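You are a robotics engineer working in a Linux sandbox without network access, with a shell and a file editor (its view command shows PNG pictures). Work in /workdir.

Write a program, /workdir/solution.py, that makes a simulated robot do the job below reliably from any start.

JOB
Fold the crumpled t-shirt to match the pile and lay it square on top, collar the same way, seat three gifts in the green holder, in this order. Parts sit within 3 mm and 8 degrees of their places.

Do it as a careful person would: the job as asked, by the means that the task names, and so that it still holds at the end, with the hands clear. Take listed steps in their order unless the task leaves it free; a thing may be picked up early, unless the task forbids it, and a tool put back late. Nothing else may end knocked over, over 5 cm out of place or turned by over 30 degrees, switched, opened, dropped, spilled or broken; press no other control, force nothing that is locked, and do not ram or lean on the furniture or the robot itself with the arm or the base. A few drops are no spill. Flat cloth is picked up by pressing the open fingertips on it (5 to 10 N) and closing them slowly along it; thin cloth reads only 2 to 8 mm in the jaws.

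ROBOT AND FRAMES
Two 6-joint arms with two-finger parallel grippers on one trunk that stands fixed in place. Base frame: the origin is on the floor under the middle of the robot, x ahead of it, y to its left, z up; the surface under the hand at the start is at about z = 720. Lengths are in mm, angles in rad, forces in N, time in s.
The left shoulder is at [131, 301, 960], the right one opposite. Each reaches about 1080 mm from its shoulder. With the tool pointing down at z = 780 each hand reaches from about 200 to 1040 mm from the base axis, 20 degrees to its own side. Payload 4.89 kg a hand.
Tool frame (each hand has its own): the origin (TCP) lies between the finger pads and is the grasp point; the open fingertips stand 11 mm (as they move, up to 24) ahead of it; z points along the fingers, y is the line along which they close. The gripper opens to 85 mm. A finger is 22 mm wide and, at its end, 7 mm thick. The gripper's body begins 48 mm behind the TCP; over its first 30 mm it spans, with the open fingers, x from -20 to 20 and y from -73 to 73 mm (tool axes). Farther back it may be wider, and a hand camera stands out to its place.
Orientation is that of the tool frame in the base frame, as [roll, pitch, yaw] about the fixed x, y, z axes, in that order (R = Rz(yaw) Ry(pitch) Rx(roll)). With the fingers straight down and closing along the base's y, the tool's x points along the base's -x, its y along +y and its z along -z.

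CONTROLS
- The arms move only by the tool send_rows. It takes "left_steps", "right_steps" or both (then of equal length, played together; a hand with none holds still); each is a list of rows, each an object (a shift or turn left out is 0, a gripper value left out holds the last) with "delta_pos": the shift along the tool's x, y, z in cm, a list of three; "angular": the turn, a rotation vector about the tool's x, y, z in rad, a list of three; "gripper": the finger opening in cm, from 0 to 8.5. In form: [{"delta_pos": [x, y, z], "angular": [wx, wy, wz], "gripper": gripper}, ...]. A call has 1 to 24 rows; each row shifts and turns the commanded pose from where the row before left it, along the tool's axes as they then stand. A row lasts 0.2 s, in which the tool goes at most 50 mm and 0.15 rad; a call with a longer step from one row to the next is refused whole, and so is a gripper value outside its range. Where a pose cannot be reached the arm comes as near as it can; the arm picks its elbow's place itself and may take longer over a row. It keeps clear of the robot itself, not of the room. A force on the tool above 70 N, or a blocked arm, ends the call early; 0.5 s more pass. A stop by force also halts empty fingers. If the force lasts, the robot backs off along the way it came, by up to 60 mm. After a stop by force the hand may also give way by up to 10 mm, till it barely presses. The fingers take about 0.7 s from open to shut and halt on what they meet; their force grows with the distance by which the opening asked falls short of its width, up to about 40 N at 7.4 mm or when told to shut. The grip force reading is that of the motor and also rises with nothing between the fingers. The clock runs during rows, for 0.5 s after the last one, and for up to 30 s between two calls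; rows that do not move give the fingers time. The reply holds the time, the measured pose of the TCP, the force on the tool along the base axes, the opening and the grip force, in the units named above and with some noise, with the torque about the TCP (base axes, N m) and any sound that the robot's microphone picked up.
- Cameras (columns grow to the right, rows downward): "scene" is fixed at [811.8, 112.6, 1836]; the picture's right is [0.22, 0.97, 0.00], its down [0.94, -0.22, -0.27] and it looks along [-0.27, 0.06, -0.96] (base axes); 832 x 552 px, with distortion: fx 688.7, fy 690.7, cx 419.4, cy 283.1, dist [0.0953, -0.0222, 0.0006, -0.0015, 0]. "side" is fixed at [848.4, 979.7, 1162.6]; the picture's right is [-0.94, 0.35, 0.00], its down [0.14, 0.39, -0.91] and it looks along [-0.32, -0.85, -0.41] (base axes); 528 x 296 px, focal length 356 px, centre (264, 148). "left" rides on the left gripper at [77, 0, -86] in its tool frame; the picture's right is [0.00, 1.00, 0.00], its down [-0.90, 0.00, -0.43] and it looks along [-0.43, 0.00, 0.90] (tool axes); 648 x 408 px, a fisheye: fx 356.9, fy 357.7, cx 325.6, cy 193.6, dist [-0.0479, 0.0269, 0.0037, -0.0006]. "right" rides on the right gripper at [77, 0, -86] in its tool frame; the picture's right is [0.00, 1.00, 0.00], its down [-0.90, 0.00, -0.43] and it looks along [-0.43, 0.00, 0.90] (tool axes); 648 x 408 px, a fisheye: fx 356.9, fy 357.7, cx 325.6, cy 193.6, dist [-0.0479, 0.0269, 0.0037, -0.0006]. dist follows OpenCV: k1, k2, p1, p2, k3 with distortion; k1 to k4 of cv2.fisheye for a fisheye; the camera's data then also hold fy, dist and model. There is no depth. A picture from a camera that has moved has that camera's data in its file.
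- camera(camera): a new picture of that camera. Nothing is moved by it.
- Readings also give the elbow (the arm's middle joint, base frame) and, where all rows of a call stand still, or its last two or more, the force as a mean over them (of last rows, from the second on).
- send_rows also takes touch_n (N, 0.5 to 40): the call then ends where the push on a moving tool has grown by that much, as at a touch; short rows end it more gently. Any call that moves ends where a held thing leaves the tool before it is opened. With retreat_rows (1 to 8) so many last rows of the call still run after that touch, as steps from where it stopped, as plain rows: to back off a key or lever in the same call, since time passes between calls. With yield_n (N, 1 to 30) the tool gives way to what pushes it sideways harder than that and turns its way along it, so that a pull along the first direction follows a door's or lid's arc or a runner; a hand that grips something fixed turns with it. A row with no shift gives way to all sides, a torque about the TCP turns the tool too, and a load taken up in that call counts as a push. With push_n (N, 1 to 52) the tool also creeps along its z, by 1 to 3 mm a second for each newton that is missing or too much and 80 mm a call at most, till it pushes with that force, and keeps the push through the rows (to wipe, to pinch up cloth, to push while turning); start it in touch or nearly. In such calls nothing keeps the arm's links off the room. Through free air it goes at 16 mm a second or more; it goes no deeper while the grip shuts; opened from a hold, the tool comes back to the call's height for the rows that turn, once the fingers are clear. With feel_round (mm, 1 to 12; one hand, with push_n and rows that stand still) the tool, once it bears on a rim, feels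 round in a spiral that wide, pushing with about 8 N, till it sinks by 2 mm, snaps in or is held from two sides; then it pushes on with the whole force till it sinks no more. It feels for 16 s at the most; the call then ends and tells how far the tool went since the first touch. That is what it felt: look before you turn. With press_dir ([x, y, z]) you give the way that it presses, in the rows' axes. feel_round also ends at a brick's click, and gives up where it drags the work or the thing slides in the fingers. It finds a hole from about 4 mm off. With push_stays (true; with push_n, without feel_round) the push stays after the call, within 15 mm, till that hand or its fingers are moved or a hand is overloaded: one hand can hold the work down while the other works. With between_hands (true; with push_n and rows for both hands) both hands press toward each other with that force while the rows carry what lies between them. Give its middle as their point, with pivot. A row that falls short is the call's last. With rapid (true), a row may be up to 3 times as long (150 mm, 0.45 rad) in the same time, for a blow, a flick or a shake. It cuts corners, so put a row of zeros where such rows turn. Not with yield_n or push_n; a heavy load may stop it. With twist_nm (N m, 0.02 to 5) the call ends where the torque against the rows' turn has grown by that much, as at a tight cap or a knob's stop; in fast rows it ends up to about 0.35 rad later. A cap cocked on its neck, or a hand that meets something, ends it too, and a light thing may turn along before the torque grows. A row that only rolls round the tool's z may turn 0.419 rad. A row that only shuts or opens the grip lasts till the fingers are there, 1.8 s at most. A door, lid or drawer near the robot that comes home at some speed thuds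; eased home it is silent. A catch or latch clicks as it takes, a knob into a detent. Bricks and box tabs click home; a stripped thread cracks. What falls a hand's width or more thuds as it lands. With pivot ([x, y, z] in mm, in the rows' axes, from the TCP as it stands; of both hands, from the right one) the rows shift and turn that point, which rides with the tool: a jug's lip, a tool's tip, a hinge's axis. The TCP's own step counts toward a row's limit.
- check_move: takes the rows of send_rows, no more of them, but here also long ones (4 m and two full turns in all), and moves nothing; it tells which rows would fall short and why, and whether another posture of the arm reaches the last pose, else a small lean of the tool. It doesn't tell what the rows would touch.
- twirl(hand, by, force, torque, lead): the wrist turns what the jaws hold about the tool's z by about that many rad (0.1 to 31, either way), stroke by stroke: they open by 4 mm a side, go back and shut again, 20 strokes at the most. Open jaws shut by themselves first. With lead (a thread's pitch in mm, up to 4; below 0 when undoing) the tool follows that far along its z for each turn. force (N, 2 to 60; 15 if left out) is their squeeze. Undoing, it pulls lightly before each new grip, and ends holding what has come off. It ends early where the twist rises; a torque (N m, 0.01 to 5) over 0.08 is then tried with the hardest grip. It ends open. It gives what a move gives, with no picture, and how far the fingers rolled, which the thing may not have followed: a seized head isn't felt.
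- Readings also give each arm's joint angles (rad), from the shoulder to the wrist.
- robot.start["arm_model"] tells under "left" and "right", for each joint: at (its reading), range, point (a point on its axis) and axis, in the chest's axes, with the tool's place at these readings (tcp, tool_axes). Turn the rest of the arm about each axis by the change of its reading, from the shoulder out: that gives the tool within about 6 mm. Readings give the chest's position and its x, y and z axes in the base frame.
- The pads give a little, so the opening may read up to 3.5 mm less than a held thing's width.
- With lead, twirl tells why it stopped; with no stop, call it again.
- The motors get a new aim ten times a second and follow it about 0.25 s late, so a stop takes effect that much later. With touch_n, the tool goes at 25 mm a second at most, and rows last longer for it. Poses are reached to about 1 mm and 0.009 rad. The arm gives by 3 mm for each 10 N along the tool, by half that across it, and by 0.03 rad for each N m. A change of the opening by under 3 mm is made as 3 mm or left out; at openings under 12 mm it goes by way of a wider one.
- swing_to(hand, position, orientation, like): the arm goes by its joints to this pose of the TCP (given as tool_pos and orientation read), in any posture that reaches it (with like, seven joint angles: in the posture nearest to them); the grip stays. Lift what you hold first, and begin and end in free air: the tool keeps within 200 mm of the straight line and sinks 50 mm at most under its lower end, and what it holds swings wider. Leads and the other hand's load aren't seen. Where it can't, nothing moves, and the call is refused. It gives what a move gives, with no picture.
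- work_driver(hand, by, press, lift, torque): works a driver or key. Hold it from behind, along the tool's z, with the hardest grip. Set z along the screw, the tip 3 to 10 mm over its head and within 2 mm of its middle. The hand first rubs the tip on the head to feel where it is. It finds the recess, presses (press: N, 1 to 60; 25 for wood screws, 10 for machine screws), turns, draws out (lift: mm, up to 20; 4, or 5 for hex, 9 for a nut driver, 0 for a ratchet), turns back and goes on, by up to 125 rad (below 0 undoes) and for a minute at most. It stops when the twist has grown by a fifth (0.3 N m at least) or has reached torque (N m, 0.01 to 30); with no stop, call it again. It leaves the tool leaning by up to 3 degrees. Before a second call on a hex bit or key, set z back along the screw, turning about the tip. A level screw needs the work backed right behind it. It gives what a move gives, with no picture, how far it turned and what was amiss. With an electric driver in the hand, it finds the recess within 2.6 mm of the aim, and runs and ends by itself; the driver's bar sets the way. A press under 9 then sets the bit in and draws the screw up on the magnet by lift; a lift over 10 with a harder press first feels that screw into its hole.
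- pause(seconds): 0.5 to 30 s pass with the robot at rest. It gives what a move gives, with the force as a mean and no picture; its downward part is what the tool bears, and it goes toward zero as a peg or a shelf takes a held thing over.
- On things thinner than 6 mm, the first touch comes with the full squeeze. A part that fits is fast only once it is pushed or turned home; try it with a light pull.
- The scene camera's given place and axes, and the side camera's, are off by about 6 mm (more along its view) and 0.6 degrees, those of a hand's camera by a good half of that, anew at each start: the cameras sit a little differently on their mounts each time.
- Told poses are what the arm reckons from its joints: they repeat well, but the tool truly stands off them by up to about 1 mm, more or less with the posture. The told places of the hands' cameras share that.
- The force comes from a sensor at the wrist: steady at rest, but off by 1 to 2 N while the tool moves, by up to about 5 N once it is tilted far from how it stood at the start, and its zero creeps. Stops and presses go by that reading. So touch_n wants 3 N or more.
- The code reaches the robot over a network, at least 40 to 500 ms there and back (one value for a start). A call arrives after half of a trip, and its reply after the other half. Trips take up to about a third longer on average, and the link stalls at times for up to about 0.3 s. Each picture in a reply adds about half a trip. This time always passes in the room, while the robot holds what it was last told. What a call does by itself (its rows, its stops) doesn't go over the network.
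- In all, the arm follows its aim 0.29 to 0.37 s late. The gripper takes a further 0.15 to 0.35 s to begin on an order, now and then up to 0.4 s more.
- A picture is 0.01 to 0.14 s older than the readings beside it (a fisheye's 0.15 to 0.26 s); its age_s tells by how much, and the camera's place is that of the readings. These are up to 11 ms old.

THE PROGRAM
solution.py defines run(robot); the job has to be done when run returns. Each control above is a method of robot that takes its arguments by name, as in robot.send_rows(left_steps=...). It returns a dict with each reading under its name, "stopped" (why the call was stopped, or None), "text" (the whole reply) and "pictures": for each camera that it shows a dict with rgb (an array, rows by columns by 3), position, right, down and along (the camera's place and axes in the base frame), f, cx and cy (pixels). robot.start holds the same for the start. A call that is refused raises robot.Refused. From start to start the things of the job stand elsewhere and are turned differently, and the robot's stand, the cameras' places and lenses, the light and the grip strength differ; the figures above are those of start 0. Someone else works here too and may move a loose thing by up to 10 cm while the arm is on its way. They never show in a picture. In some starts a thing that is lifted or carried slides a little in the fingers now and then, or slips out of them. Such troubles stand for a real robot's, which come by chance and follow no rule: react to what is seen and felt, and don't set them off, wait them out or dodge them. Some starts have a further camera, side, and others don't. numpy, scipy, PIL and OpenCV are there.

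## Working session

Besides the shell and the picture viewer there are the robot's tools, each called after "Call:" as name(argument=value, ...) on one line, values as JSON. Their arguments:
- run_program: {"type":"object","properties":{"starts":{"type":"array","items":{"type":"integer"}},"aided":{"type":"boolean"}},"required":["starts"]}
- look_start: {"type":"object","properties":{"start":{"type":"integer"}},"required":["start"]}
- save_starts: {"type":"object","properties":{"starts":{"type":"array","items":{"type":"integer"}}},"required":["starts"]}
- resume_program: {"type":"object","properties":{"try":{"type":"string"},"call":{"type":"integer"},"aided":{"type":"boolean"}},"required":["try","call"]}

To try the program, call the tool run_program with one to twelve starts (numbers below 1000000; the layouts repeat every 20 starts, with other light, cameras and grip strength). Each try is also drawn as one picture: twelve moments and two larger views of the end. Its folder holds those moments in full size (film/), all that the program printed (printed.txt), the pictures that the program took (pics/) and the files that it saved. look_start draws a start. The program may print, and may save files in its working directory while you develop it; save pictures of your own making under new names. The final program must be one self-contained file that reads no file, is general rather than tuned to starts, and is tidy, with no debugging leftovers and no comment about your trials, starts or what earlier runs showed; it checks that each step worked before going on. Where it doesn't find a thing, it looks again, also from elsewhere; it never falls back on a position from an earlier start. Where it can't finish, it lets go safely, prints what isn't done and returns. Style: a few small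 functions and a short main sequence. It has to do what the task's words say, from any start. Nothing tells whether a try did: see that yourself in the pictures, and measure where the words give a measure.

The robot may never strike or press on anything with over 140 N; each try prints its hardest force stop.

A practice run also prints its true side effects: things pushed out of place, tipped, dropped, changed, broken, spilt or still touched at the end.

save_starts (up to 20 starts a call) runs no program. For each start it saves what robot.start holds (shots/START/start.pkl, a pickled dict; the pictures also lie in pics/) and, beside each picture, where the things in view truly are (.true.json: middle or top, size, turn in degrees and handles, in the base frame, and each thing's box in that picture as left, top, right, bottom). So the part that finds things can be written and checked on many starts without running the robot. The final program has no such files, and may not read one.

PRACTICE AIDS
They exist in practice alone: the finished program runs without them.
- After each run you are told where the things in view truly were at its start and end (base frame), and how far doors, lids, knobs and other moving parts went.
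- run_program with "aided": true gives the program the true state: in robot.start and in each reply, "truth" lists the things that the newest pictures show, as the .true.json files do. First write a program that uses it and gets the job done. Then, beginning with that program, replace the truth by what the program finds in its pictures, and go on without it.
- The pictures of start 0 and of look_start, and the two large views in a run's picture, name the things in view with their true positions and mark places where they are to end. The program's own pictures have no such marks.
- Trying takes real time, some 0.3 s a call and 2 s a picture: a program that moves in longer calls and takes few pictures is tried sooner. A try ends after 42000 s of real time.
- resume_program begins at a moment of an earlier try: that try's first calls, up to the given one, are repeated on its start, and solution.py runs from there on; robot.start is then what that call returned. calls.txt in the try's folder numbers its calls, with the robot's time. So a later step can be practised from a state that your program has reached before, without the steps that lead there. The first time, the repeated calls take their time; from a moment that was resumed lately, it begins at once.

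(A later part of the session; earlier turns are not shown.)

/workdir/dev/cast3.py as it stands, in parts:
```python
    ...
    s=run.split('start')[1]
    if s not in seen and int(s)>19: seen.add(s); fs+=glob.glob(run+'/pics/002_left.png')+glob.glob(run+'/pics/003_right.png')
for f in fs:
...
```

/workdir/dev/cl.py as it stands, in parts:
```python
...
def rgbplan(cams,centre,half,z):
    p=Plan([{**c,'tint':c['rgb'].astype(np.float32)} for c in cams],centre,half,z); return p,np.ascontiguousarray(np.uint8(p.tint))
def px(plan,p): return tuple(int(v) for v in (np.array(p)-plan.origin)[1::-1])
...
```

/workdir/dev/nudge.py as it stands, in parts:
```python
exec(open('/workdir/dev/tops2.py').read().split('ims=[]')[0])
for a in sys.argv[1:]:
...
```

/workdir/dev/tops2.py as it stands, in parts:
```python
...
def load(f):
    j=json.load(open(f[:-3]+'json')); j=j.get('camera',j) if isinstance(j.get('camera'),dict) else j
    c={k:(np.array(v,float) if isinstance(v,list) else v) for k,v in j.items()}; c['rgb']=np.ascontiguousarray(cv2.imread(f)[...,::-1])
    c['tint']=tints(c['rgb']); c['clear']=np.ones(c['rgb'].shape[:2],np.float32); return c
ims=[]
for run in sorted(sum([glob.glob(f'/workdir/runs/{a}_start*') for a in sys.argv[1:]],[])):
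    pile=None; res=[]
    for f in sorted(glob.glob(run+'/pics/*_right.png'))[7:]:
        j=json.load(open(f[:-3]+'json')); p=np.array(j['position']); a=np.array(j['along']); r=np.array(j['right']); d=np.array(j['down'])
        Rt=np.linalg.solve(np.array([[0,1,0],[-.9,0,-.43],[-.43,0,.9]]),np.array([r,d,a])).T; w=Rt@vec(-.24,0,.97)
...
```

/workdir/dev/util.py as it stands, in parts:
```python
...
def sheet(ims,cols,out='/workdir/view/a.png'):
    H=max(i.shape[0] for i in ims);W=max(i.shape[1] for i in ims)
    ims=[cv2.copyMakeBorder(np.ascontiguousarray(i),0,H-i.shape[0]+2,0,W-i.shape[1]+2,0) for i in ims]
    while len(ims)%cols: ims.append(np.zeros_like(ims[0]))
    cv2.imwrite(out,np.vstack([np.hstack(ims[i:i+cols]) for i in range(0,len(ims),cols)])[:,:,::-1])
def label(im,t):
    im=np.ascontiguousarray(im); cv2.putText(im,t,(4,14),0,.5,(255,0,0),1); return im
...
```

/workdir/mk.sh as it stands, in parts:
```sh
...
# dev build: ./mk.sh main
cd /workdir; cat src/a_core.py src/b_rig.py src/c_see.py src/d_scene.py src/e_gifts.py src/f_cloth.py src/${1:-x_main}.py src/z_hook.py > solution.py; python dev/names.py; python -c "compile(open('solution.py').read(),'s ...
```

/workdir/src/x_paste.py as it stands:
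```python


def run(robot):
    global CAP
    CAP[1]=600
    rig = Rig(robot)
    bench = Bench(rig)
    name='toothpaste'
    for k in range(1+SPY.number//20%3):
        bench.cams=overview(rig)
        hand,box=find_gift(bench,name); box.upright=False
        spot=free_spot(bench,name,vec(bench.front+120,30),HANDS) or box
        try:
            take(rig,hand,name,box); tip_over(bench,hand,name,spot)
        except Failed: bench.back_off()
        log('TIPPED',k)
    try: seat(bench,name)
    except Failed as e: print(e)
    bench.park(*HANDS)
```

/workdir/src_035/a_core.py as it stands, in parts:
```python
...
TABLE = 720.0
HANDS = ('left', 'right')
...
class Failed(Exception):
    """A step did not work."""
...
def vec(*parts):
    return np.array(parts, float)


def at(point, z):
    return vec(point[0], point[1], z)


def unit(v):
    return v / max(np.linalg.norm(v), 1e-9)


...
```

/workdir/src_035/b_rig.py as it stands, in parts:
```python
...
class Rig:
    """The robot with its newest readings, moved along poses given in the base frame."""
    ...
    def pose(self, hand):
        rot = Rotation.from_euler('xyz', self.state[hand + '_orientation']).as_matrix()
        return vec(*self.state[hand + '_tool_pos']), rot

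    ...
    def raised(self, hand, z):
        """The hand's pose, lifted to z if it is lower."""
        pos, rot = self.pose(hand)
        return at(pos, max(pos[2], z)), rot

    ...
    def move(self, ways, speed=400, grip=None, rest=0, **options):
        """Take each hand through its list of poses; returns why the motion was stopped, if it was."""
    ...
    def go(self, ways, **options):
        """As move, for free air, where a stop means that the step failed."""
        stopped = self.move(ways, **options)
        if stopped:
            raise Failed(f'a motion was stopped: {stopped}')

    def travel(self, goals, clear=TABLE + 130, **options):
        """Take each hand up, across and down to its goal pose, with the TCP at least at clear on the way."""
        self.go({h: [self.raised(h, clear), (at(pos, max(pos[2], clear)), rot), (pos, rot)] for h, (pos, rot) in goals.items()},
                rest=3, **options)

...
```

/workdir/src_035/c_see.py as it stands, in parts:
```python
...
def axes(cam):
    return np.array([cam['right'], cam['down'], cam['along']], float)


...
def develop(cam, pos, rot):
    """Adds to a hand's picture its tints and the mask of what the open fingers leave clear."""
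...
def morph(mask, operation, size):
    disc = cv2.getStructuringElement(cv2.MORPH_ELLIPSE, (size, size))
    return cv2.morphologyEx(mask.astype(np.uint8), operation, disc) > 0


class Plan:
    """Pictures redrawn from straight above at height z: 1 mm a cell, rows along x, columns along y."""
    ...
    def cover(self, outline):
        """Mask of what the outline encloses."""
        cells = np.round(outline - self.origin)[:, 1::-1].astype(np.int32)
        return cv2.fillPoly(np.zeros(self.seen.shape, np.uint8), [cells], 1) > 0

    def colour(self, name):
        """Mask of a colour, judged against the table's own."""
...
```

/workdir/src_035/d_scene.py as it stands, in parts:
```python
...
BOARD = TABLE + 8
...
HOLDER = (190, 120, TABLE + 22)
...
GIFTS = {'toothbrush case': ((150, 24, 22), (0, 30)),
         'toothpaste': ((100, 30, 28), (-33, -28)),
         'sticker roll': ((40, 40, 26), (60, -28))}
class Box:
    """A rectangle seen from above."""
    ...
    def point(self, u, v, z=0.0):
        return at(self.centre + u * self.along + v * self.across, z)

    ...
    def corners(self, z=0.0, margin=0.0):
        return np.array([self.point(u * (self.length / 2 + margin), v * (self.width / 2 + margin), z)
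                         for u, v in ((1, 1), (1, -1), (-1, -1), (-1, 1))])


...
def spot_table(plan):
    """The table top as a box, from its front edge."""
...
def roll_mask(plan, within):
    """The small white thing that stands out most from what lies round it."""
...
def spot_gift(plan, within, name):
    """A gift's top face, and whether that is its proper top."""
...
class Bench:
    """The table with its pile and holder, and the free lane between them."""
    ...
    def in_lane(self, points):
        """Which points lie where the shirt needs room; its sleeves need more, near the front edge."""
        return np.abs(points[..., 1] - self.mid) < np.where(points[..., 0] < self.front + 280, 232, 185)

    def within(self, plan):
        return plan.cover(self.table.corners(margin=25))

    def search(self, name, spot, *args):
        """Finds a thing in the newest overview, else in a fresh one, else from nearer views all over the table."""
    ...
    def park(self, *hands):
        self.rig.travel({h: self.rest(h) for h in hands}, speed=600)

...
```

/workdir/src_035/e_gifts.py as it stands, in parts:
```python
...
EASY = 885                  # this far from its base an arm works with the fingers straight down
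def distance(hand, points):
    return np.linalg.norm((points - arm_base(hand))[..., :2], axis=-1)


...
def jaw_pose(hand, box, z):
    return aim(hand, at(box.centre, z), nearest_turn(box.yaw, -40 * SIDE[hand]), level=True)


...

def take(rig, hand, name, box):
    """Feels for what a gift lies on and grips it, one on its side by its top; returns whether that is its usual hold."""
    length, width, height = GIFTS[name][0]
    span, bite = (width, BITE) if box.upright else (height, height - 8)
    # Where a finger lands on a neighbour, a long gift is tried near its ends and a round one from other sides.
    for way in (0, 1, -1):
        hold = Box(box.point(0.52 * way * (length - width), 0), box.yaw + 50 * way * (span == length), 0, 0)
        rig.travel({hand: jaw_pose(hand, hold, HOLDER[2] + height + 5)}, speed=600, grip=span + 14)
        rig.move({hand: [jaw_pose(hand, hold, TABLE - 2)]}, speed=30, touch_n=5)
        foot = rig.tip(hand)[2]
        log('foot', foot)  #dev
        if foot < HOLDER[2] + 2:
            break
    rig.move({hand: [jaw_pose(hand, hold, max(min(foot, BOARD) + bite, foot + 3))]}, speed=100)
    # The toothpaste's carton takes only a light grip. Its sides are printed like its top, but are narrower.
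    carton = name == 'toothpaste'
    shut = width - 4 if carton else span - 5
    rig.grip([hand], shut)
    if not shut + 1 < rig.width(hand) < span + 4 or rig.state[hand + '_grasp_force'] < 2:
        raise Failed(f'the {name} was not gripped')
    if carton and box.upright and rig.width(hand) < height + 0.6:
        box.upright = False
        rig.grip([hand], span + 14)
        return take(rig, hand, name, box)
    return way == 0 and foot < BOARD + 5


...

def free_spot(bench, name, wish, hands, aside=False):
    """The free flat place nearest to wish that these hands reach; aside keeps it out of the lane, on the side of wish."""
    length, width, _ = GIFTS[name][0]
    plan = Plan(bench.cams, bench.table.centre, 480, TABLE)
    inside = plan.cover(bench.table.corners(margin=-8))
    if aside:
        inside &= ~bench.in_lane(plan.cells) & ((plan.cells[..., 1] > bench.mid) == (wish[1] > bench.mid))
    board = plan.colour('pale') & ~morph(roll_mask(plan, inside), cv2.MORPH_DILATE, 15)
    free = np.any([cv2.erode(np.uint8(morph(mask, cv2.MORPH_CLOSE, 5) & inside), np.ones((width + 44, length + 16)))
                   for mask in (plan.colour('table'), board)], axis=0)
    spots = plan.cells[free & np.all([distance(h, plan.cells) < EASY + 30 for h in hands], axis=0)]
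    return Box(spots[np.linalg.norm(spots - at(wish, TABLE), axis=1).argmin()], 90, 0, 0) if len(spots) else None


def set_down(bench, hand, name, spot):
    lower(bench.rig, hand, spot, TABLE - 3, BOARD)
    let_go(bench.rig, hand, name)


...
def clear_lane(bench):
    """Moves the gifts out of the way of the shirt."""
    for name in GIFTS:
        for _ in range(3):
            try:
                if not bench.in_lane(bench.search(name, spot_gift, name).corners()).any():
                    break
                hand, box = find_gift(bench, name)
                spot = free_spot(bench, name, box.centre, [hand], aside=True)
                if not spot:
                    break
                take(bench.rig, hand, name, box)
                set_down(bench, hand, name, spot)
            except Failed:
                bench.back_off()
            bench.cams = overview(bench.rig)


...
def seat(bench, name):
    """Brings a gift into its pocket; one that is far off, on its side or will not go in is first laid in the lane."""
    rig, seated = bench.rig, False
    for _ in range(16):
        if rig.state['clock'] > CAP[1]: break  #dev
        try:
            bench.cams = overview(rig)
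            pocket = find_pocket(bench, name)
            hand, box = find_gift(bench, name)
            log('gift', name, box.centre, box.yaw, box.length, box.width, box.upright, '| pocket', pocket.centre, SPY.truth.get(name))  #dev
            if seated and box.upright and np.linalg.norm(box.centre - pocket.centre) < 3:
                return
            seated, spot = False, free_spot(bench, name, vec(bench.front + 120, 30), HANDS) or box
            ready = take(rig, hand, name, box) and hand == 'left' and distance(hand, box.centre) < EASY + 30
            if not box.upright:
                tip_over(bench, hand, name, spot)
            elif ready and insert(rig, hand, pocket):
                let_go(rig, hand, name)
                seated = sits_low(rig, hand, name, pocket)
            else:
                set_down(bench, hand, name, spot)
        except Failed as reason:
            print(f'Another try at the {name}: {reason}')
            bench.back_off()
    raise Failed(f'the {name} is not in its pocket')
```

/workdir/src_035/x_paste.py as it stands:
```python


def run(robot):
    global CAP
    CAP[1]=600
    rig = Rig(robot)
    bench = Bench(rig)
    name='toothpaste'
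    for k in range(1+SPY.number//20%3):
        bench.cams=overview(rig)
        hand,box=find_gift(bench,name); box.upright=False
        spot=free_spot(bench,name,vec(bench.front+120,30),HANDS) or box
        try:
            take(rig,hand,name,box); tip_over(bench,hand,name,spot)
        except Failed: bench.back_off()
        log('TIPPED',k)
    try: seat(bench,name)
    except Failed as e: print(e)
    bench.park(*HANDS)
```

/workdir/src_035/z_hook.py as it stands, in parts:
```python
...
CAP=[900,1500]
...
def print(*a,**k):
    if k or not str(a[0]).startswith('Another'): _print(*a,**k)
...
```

```bash
cd /workdir && python - <<'E'
p='src/e_gifts.py'; s=open(p).read()
a=s.index('def free_spot'); b=s.index('def set_down')
s=s[:a]+'''def free_spot(bench, name, box, hands, aside=False):
    """A free flat place that these hands reach for the gift at box: at the lane's front, or aside from the lane and near box."""
    length, width, _ = GIFTS[name][0]
    wish = at(box.centre, TABLE) if aside else vec(bench.front + 120, 30, TABLE)
    plan = Plan(bench.cams, bench.table.centre, 480, TABLE)
    inside = plan.cover(bench.table.corners(margin=-8))
    if aside:
        inside &= ~bench.in_lane(plan.cells) & ((plan.cells[..., 1] > bench.mid) == (wish[1] > bench.mid))
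    own = plan.cover(Box(box.centre, box.yaw, length, width).corners(margin=14))
    table = plan.colour('table') & ~plan.cover(bench.holder.corners(margin=30))
    board = plan.colour('pale') & ~morph(roll_mask(plan, inside), cv2.MORPH_DILATE, 15)
    free = np.any([cv2.erode(np.uint8(morph(mask | own, cv2.MORPH_CLOSE, 5) & inside), np.ones((width + 44, length + 16)))
                   for mask in (table, board)], axis=0)
    spots = plan.cells[free & np.all([distance(h, plan.cells) < EASY + 30 for h in hands], axis=0)]
    return Box(spots[np.linalg.norm(spots - wish, axis=1).argmin()], 90, 0, 0) if len(spots) else None


'''+s[b:]
s=s.replace("free_spot(bench, name, box.centre, [hand], aside=True)","free_spot(bench, name, box, [hand], aside=True)")
s=s.replace("free_spot(bench, name, vec(bench.front + 120, 30), HANDS)","free_spot(bench, name, box, HANDS)")
open(p,'w').write(s)
E
sed -i 's/vec(bench.front+120,30),HANDS/box,HANDS/' src/x_paste.py
cat > dev/spots.py <<'E'
exec(open('/workdir/dev/tops2.py').read().split('ims=[]')[0])
old={**globals()}; src=open('/workdir/src_035/e_gifts.py').read(); exec(src[src.index('def free_spot'):src.index('def set_down')],old)
def full(f):
    c=load(f); R=np.linalg.solve(np.array([[0,1,0],[-.9,0,-.43],[-.43,0,.9]]),axes(c)).T
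    return develop(c,c['position']-R@vec(77,0,-86),R)
ims=[]
for run in sorted(sum([glob.glob(f'/workdir/runs/{a}_start*') for a in sys.argv[1:]],[]),key=lambda r:int(r.split('start')[1])%20):
    b=Bench.__new__(Bench); b.cams=[full(run+'/pics/002_left.png'),full(run+'/pics/003_right.png')]
    b.table=spot_table(Plan(b.cams,vec(750,0),620,TABLE)); b.front=b.table.point(-320,0)[0]
    b.pile,b.holder=b.search('pile',spot_pile),b.search('holder',spot_holder)
    b.mid=(b.pile.corners(margin=10)[:,1].max()+b.holder.corners()[:,1].min())/2
    for name in GIFTS:
        plan=Plan(b.cams,b.table.centre,520,TABLE+28); box=spot_gift(plan,b.within(plan),name)
        if box and b.in_lane(box.corners()).any():
            hand='left' if distance('left',box.centre)<max(EASY,distance('right',box.centre)) else 'right'
            o=old['free_spot'](b,name,box.centre,[hand],True); n=free_spot(b,name,box,[hand],True)
            F=lambda s:None if s is None else s.centre[:2].round()
            print(run[-4:],int(run.split('start')[1])%20,name,F(box),'holder',F(b.holder),'old',F(o),'new',F(n))
            pl,im=rgbplan(b.cams,vec(b.front+250,b.mid+np.sign(box.centre[1]-b.mid)*280),280,724); im=np.ascontiguousarray(im[::-1,::-1])
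            for s,col in ((o,(255,0,0)),(n,(0,255,0))):
                if s: cv2.polylines(im,[np.int32([[560-x for x in px(pl,p)] for p in Box(s.centre,90,*GIFTS[name][0][:2]).corners()])],True,col,2)
            ims.append(label(cv2.resize(im,(250,250),interpolation=cv2.INTER_AREA),run[-4:]+' '+name))
sheet(ims,7)
E
python dev/spots.py 031 032 035
```

```text
3000 0 toothbrush case [597. 379.] holder [816. 474.] old [647. 456.] new [622. 456.]
4000 0 toothbrush case [598. 383.] holder [820. 474.] old [650. 458.] new [626. 458.]
3002 2 toothpaste [513. 256.] holder [769. 327.] old [628. 308.] new [628. 308.]
5002 2 toothpaste [520. 253.] holder [770. 323.] old [631. 302.] new [631. 302.]
4003 3 toothbrush case [519. 328.] holder [770. 373.] old [585. 364.] new [572. 364.]
3008 8 toothbrush case [569. 301.] holder [812. 327.] old [920. 301.] new [934. 301.]
5008 8 toothbrush case [569. 301.] holder [811. 325.] old [920. 301.] new [933. 301.]
3012 12 toothbrush case [608. 424.] holder [820. 478.] old [929. 424.] new [627. 462.]
4012 12 toothbrush case [605. 421.] holder [817. 477.] old [926. 421.] new [623. 460.]
4013 13 toothbrush case [581. 351.] holder [817. 378.] old [927. 351.] new [624. 391.]
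5013 13 toothbrush case [576. 346.] holder [810. 373.] old [918. 346.] new [933. 346.]
4017 17 sticker roll [ 564. -313.] holder [722. 276.] old [ 590. -364.] new [ 588. -363.]
3018 18 toothbrush case [573. 347.] holder [817. 420.] old [632. 402.] new [622. 402.]
5018 18 toothbrush case [574. 360.] holder [817. 434.] old [633. 415.] new [623. 415.]
```

View /workdir/view/a.png

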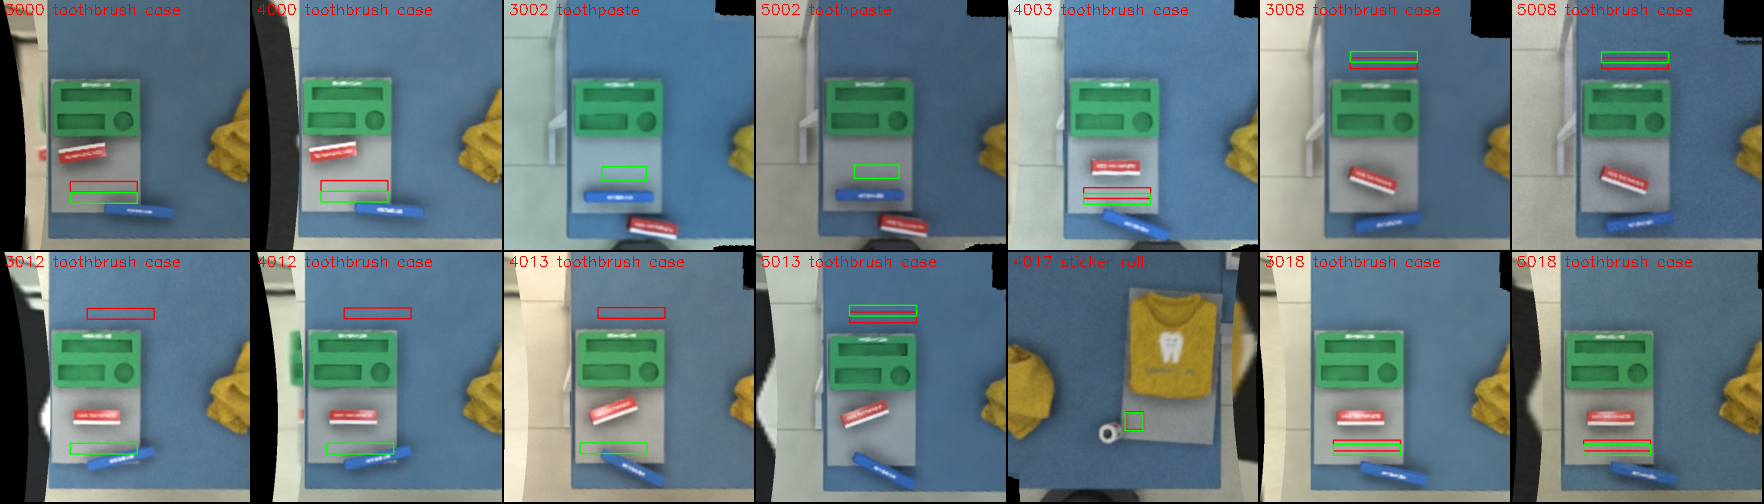

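```bash
cd /workdir && python - <<'E'
p='src/e_gifts.py'; s=open(p).read()
s=s.replace("bench.holder.corners(margin=30)","bench.holder.corners(margin=40)")
s=s.replace('''def take(rig, hand, name, box):
    """Feels for what a gift lies on and grips it, one on its side by its top; returns whether that is its usual hold."""
    length, width, height = GIFTS[name][0]
''','''def ease_away(bench, hand, box):
    """Presses on a gift that lies too close to the holder for a finger, and slides it a little way off."""
    rig = bench.rig
    rig.travel({hand: jaw_pose(hand, box, HOLDER[2] + 36)}, grip=6)
    rig.move({hand: [jaw_pose(hand, box, TABLE + 15)]}, speed=20, touch_n=4)
    pos, rot = rig.pose(hand)
    rig.move({hand: [(pos + 25 * unit(box.centre - bench.holder.centre), rot)]}, speed=15, push_n=6)
    rig.go({hand: [rig.raised(hand, TABLE + 90)]})


def take(bench, hand, name, box):
    """Feels for what a gift lies on and grips it, one on its side by its top; returns whether that is its usual hold."""
    rig, (length, width, height) = bench.rig, GIFTS[name][0]
''')
s=s.replace("""'_grasp_force'] < 2:
        raise Failed(f'the {name} was not gripped')""","""'_grasp_force'] < 2:
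        if foot > BOARD + 5 and rig.width(hand) < span:
            ease_away(bench, hand, box)
        raise Failed(f'the {name} was not gripped')""")
s=s.replace("return take(rig, hand, name, box)","return take(bench, hand, name, box)").replace("take(bench.rig, hand, name, box)","take(bench, hand, name, box)").replace("ready = take(rig, hand","ready = take(bench, hand")
open(p,'w').write(s)
E
sed -i 's/take(rig,/take(bench,/g' src/x_paste.py src/x_gifts.py
cat > src/x_stuck.py <<'E'


def run(robot):
    CAP[1]=700
    bench = Bench(Rig(robot))
    for name in list(GIFTS)[:1]:
        try: seat(bench,name)
        except Failed as e: print(e)
    bench.park(*HANDS)
E
grep -n 'take(' src/e_gifts.py; ./mk.sh x_stuck; awk '$2>235 && $2<275' runs/035_start5013/calls.txt | tr '\n' ';'
```

```text
59:def take(bench, hand, name, box):
84:        return take(bench, hand, name, box)
159:                take(bench, hand, name, box)
191:            ready = take(bench, hand, name, box) and hand == 'left' and distance(hand, box.centre) < EASY + 30
undefined []
unused ['do_shirt']
126 236.5 s send_rows;127 238.5 s send_rows;128 241.6 s send_rows;129 244.2 s send_rows;130 244.3 s camera;131 246.6 s send_rows;132 246.7 s camera;133 246.8 s camera;134 249.4 s send_rows;135 249.5 s camera;136 252.2 s send_rows;137 252.3 s camera;138 252.4 s camera;139 255.4 s send_rows;140 255.5 s camera;141 258.2 s send_rows;142 259.6 s send_rows;143 259.7 s camera;144 262.9 s send_rows;145 265.2 s send_rows;146 266.0 s send_rows;147 267.4 s send_rows;148 268.9 s send_rows;149 271.5 s send_rows;150 272.4 s send_rows;151 273.8 s send_rows;
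```

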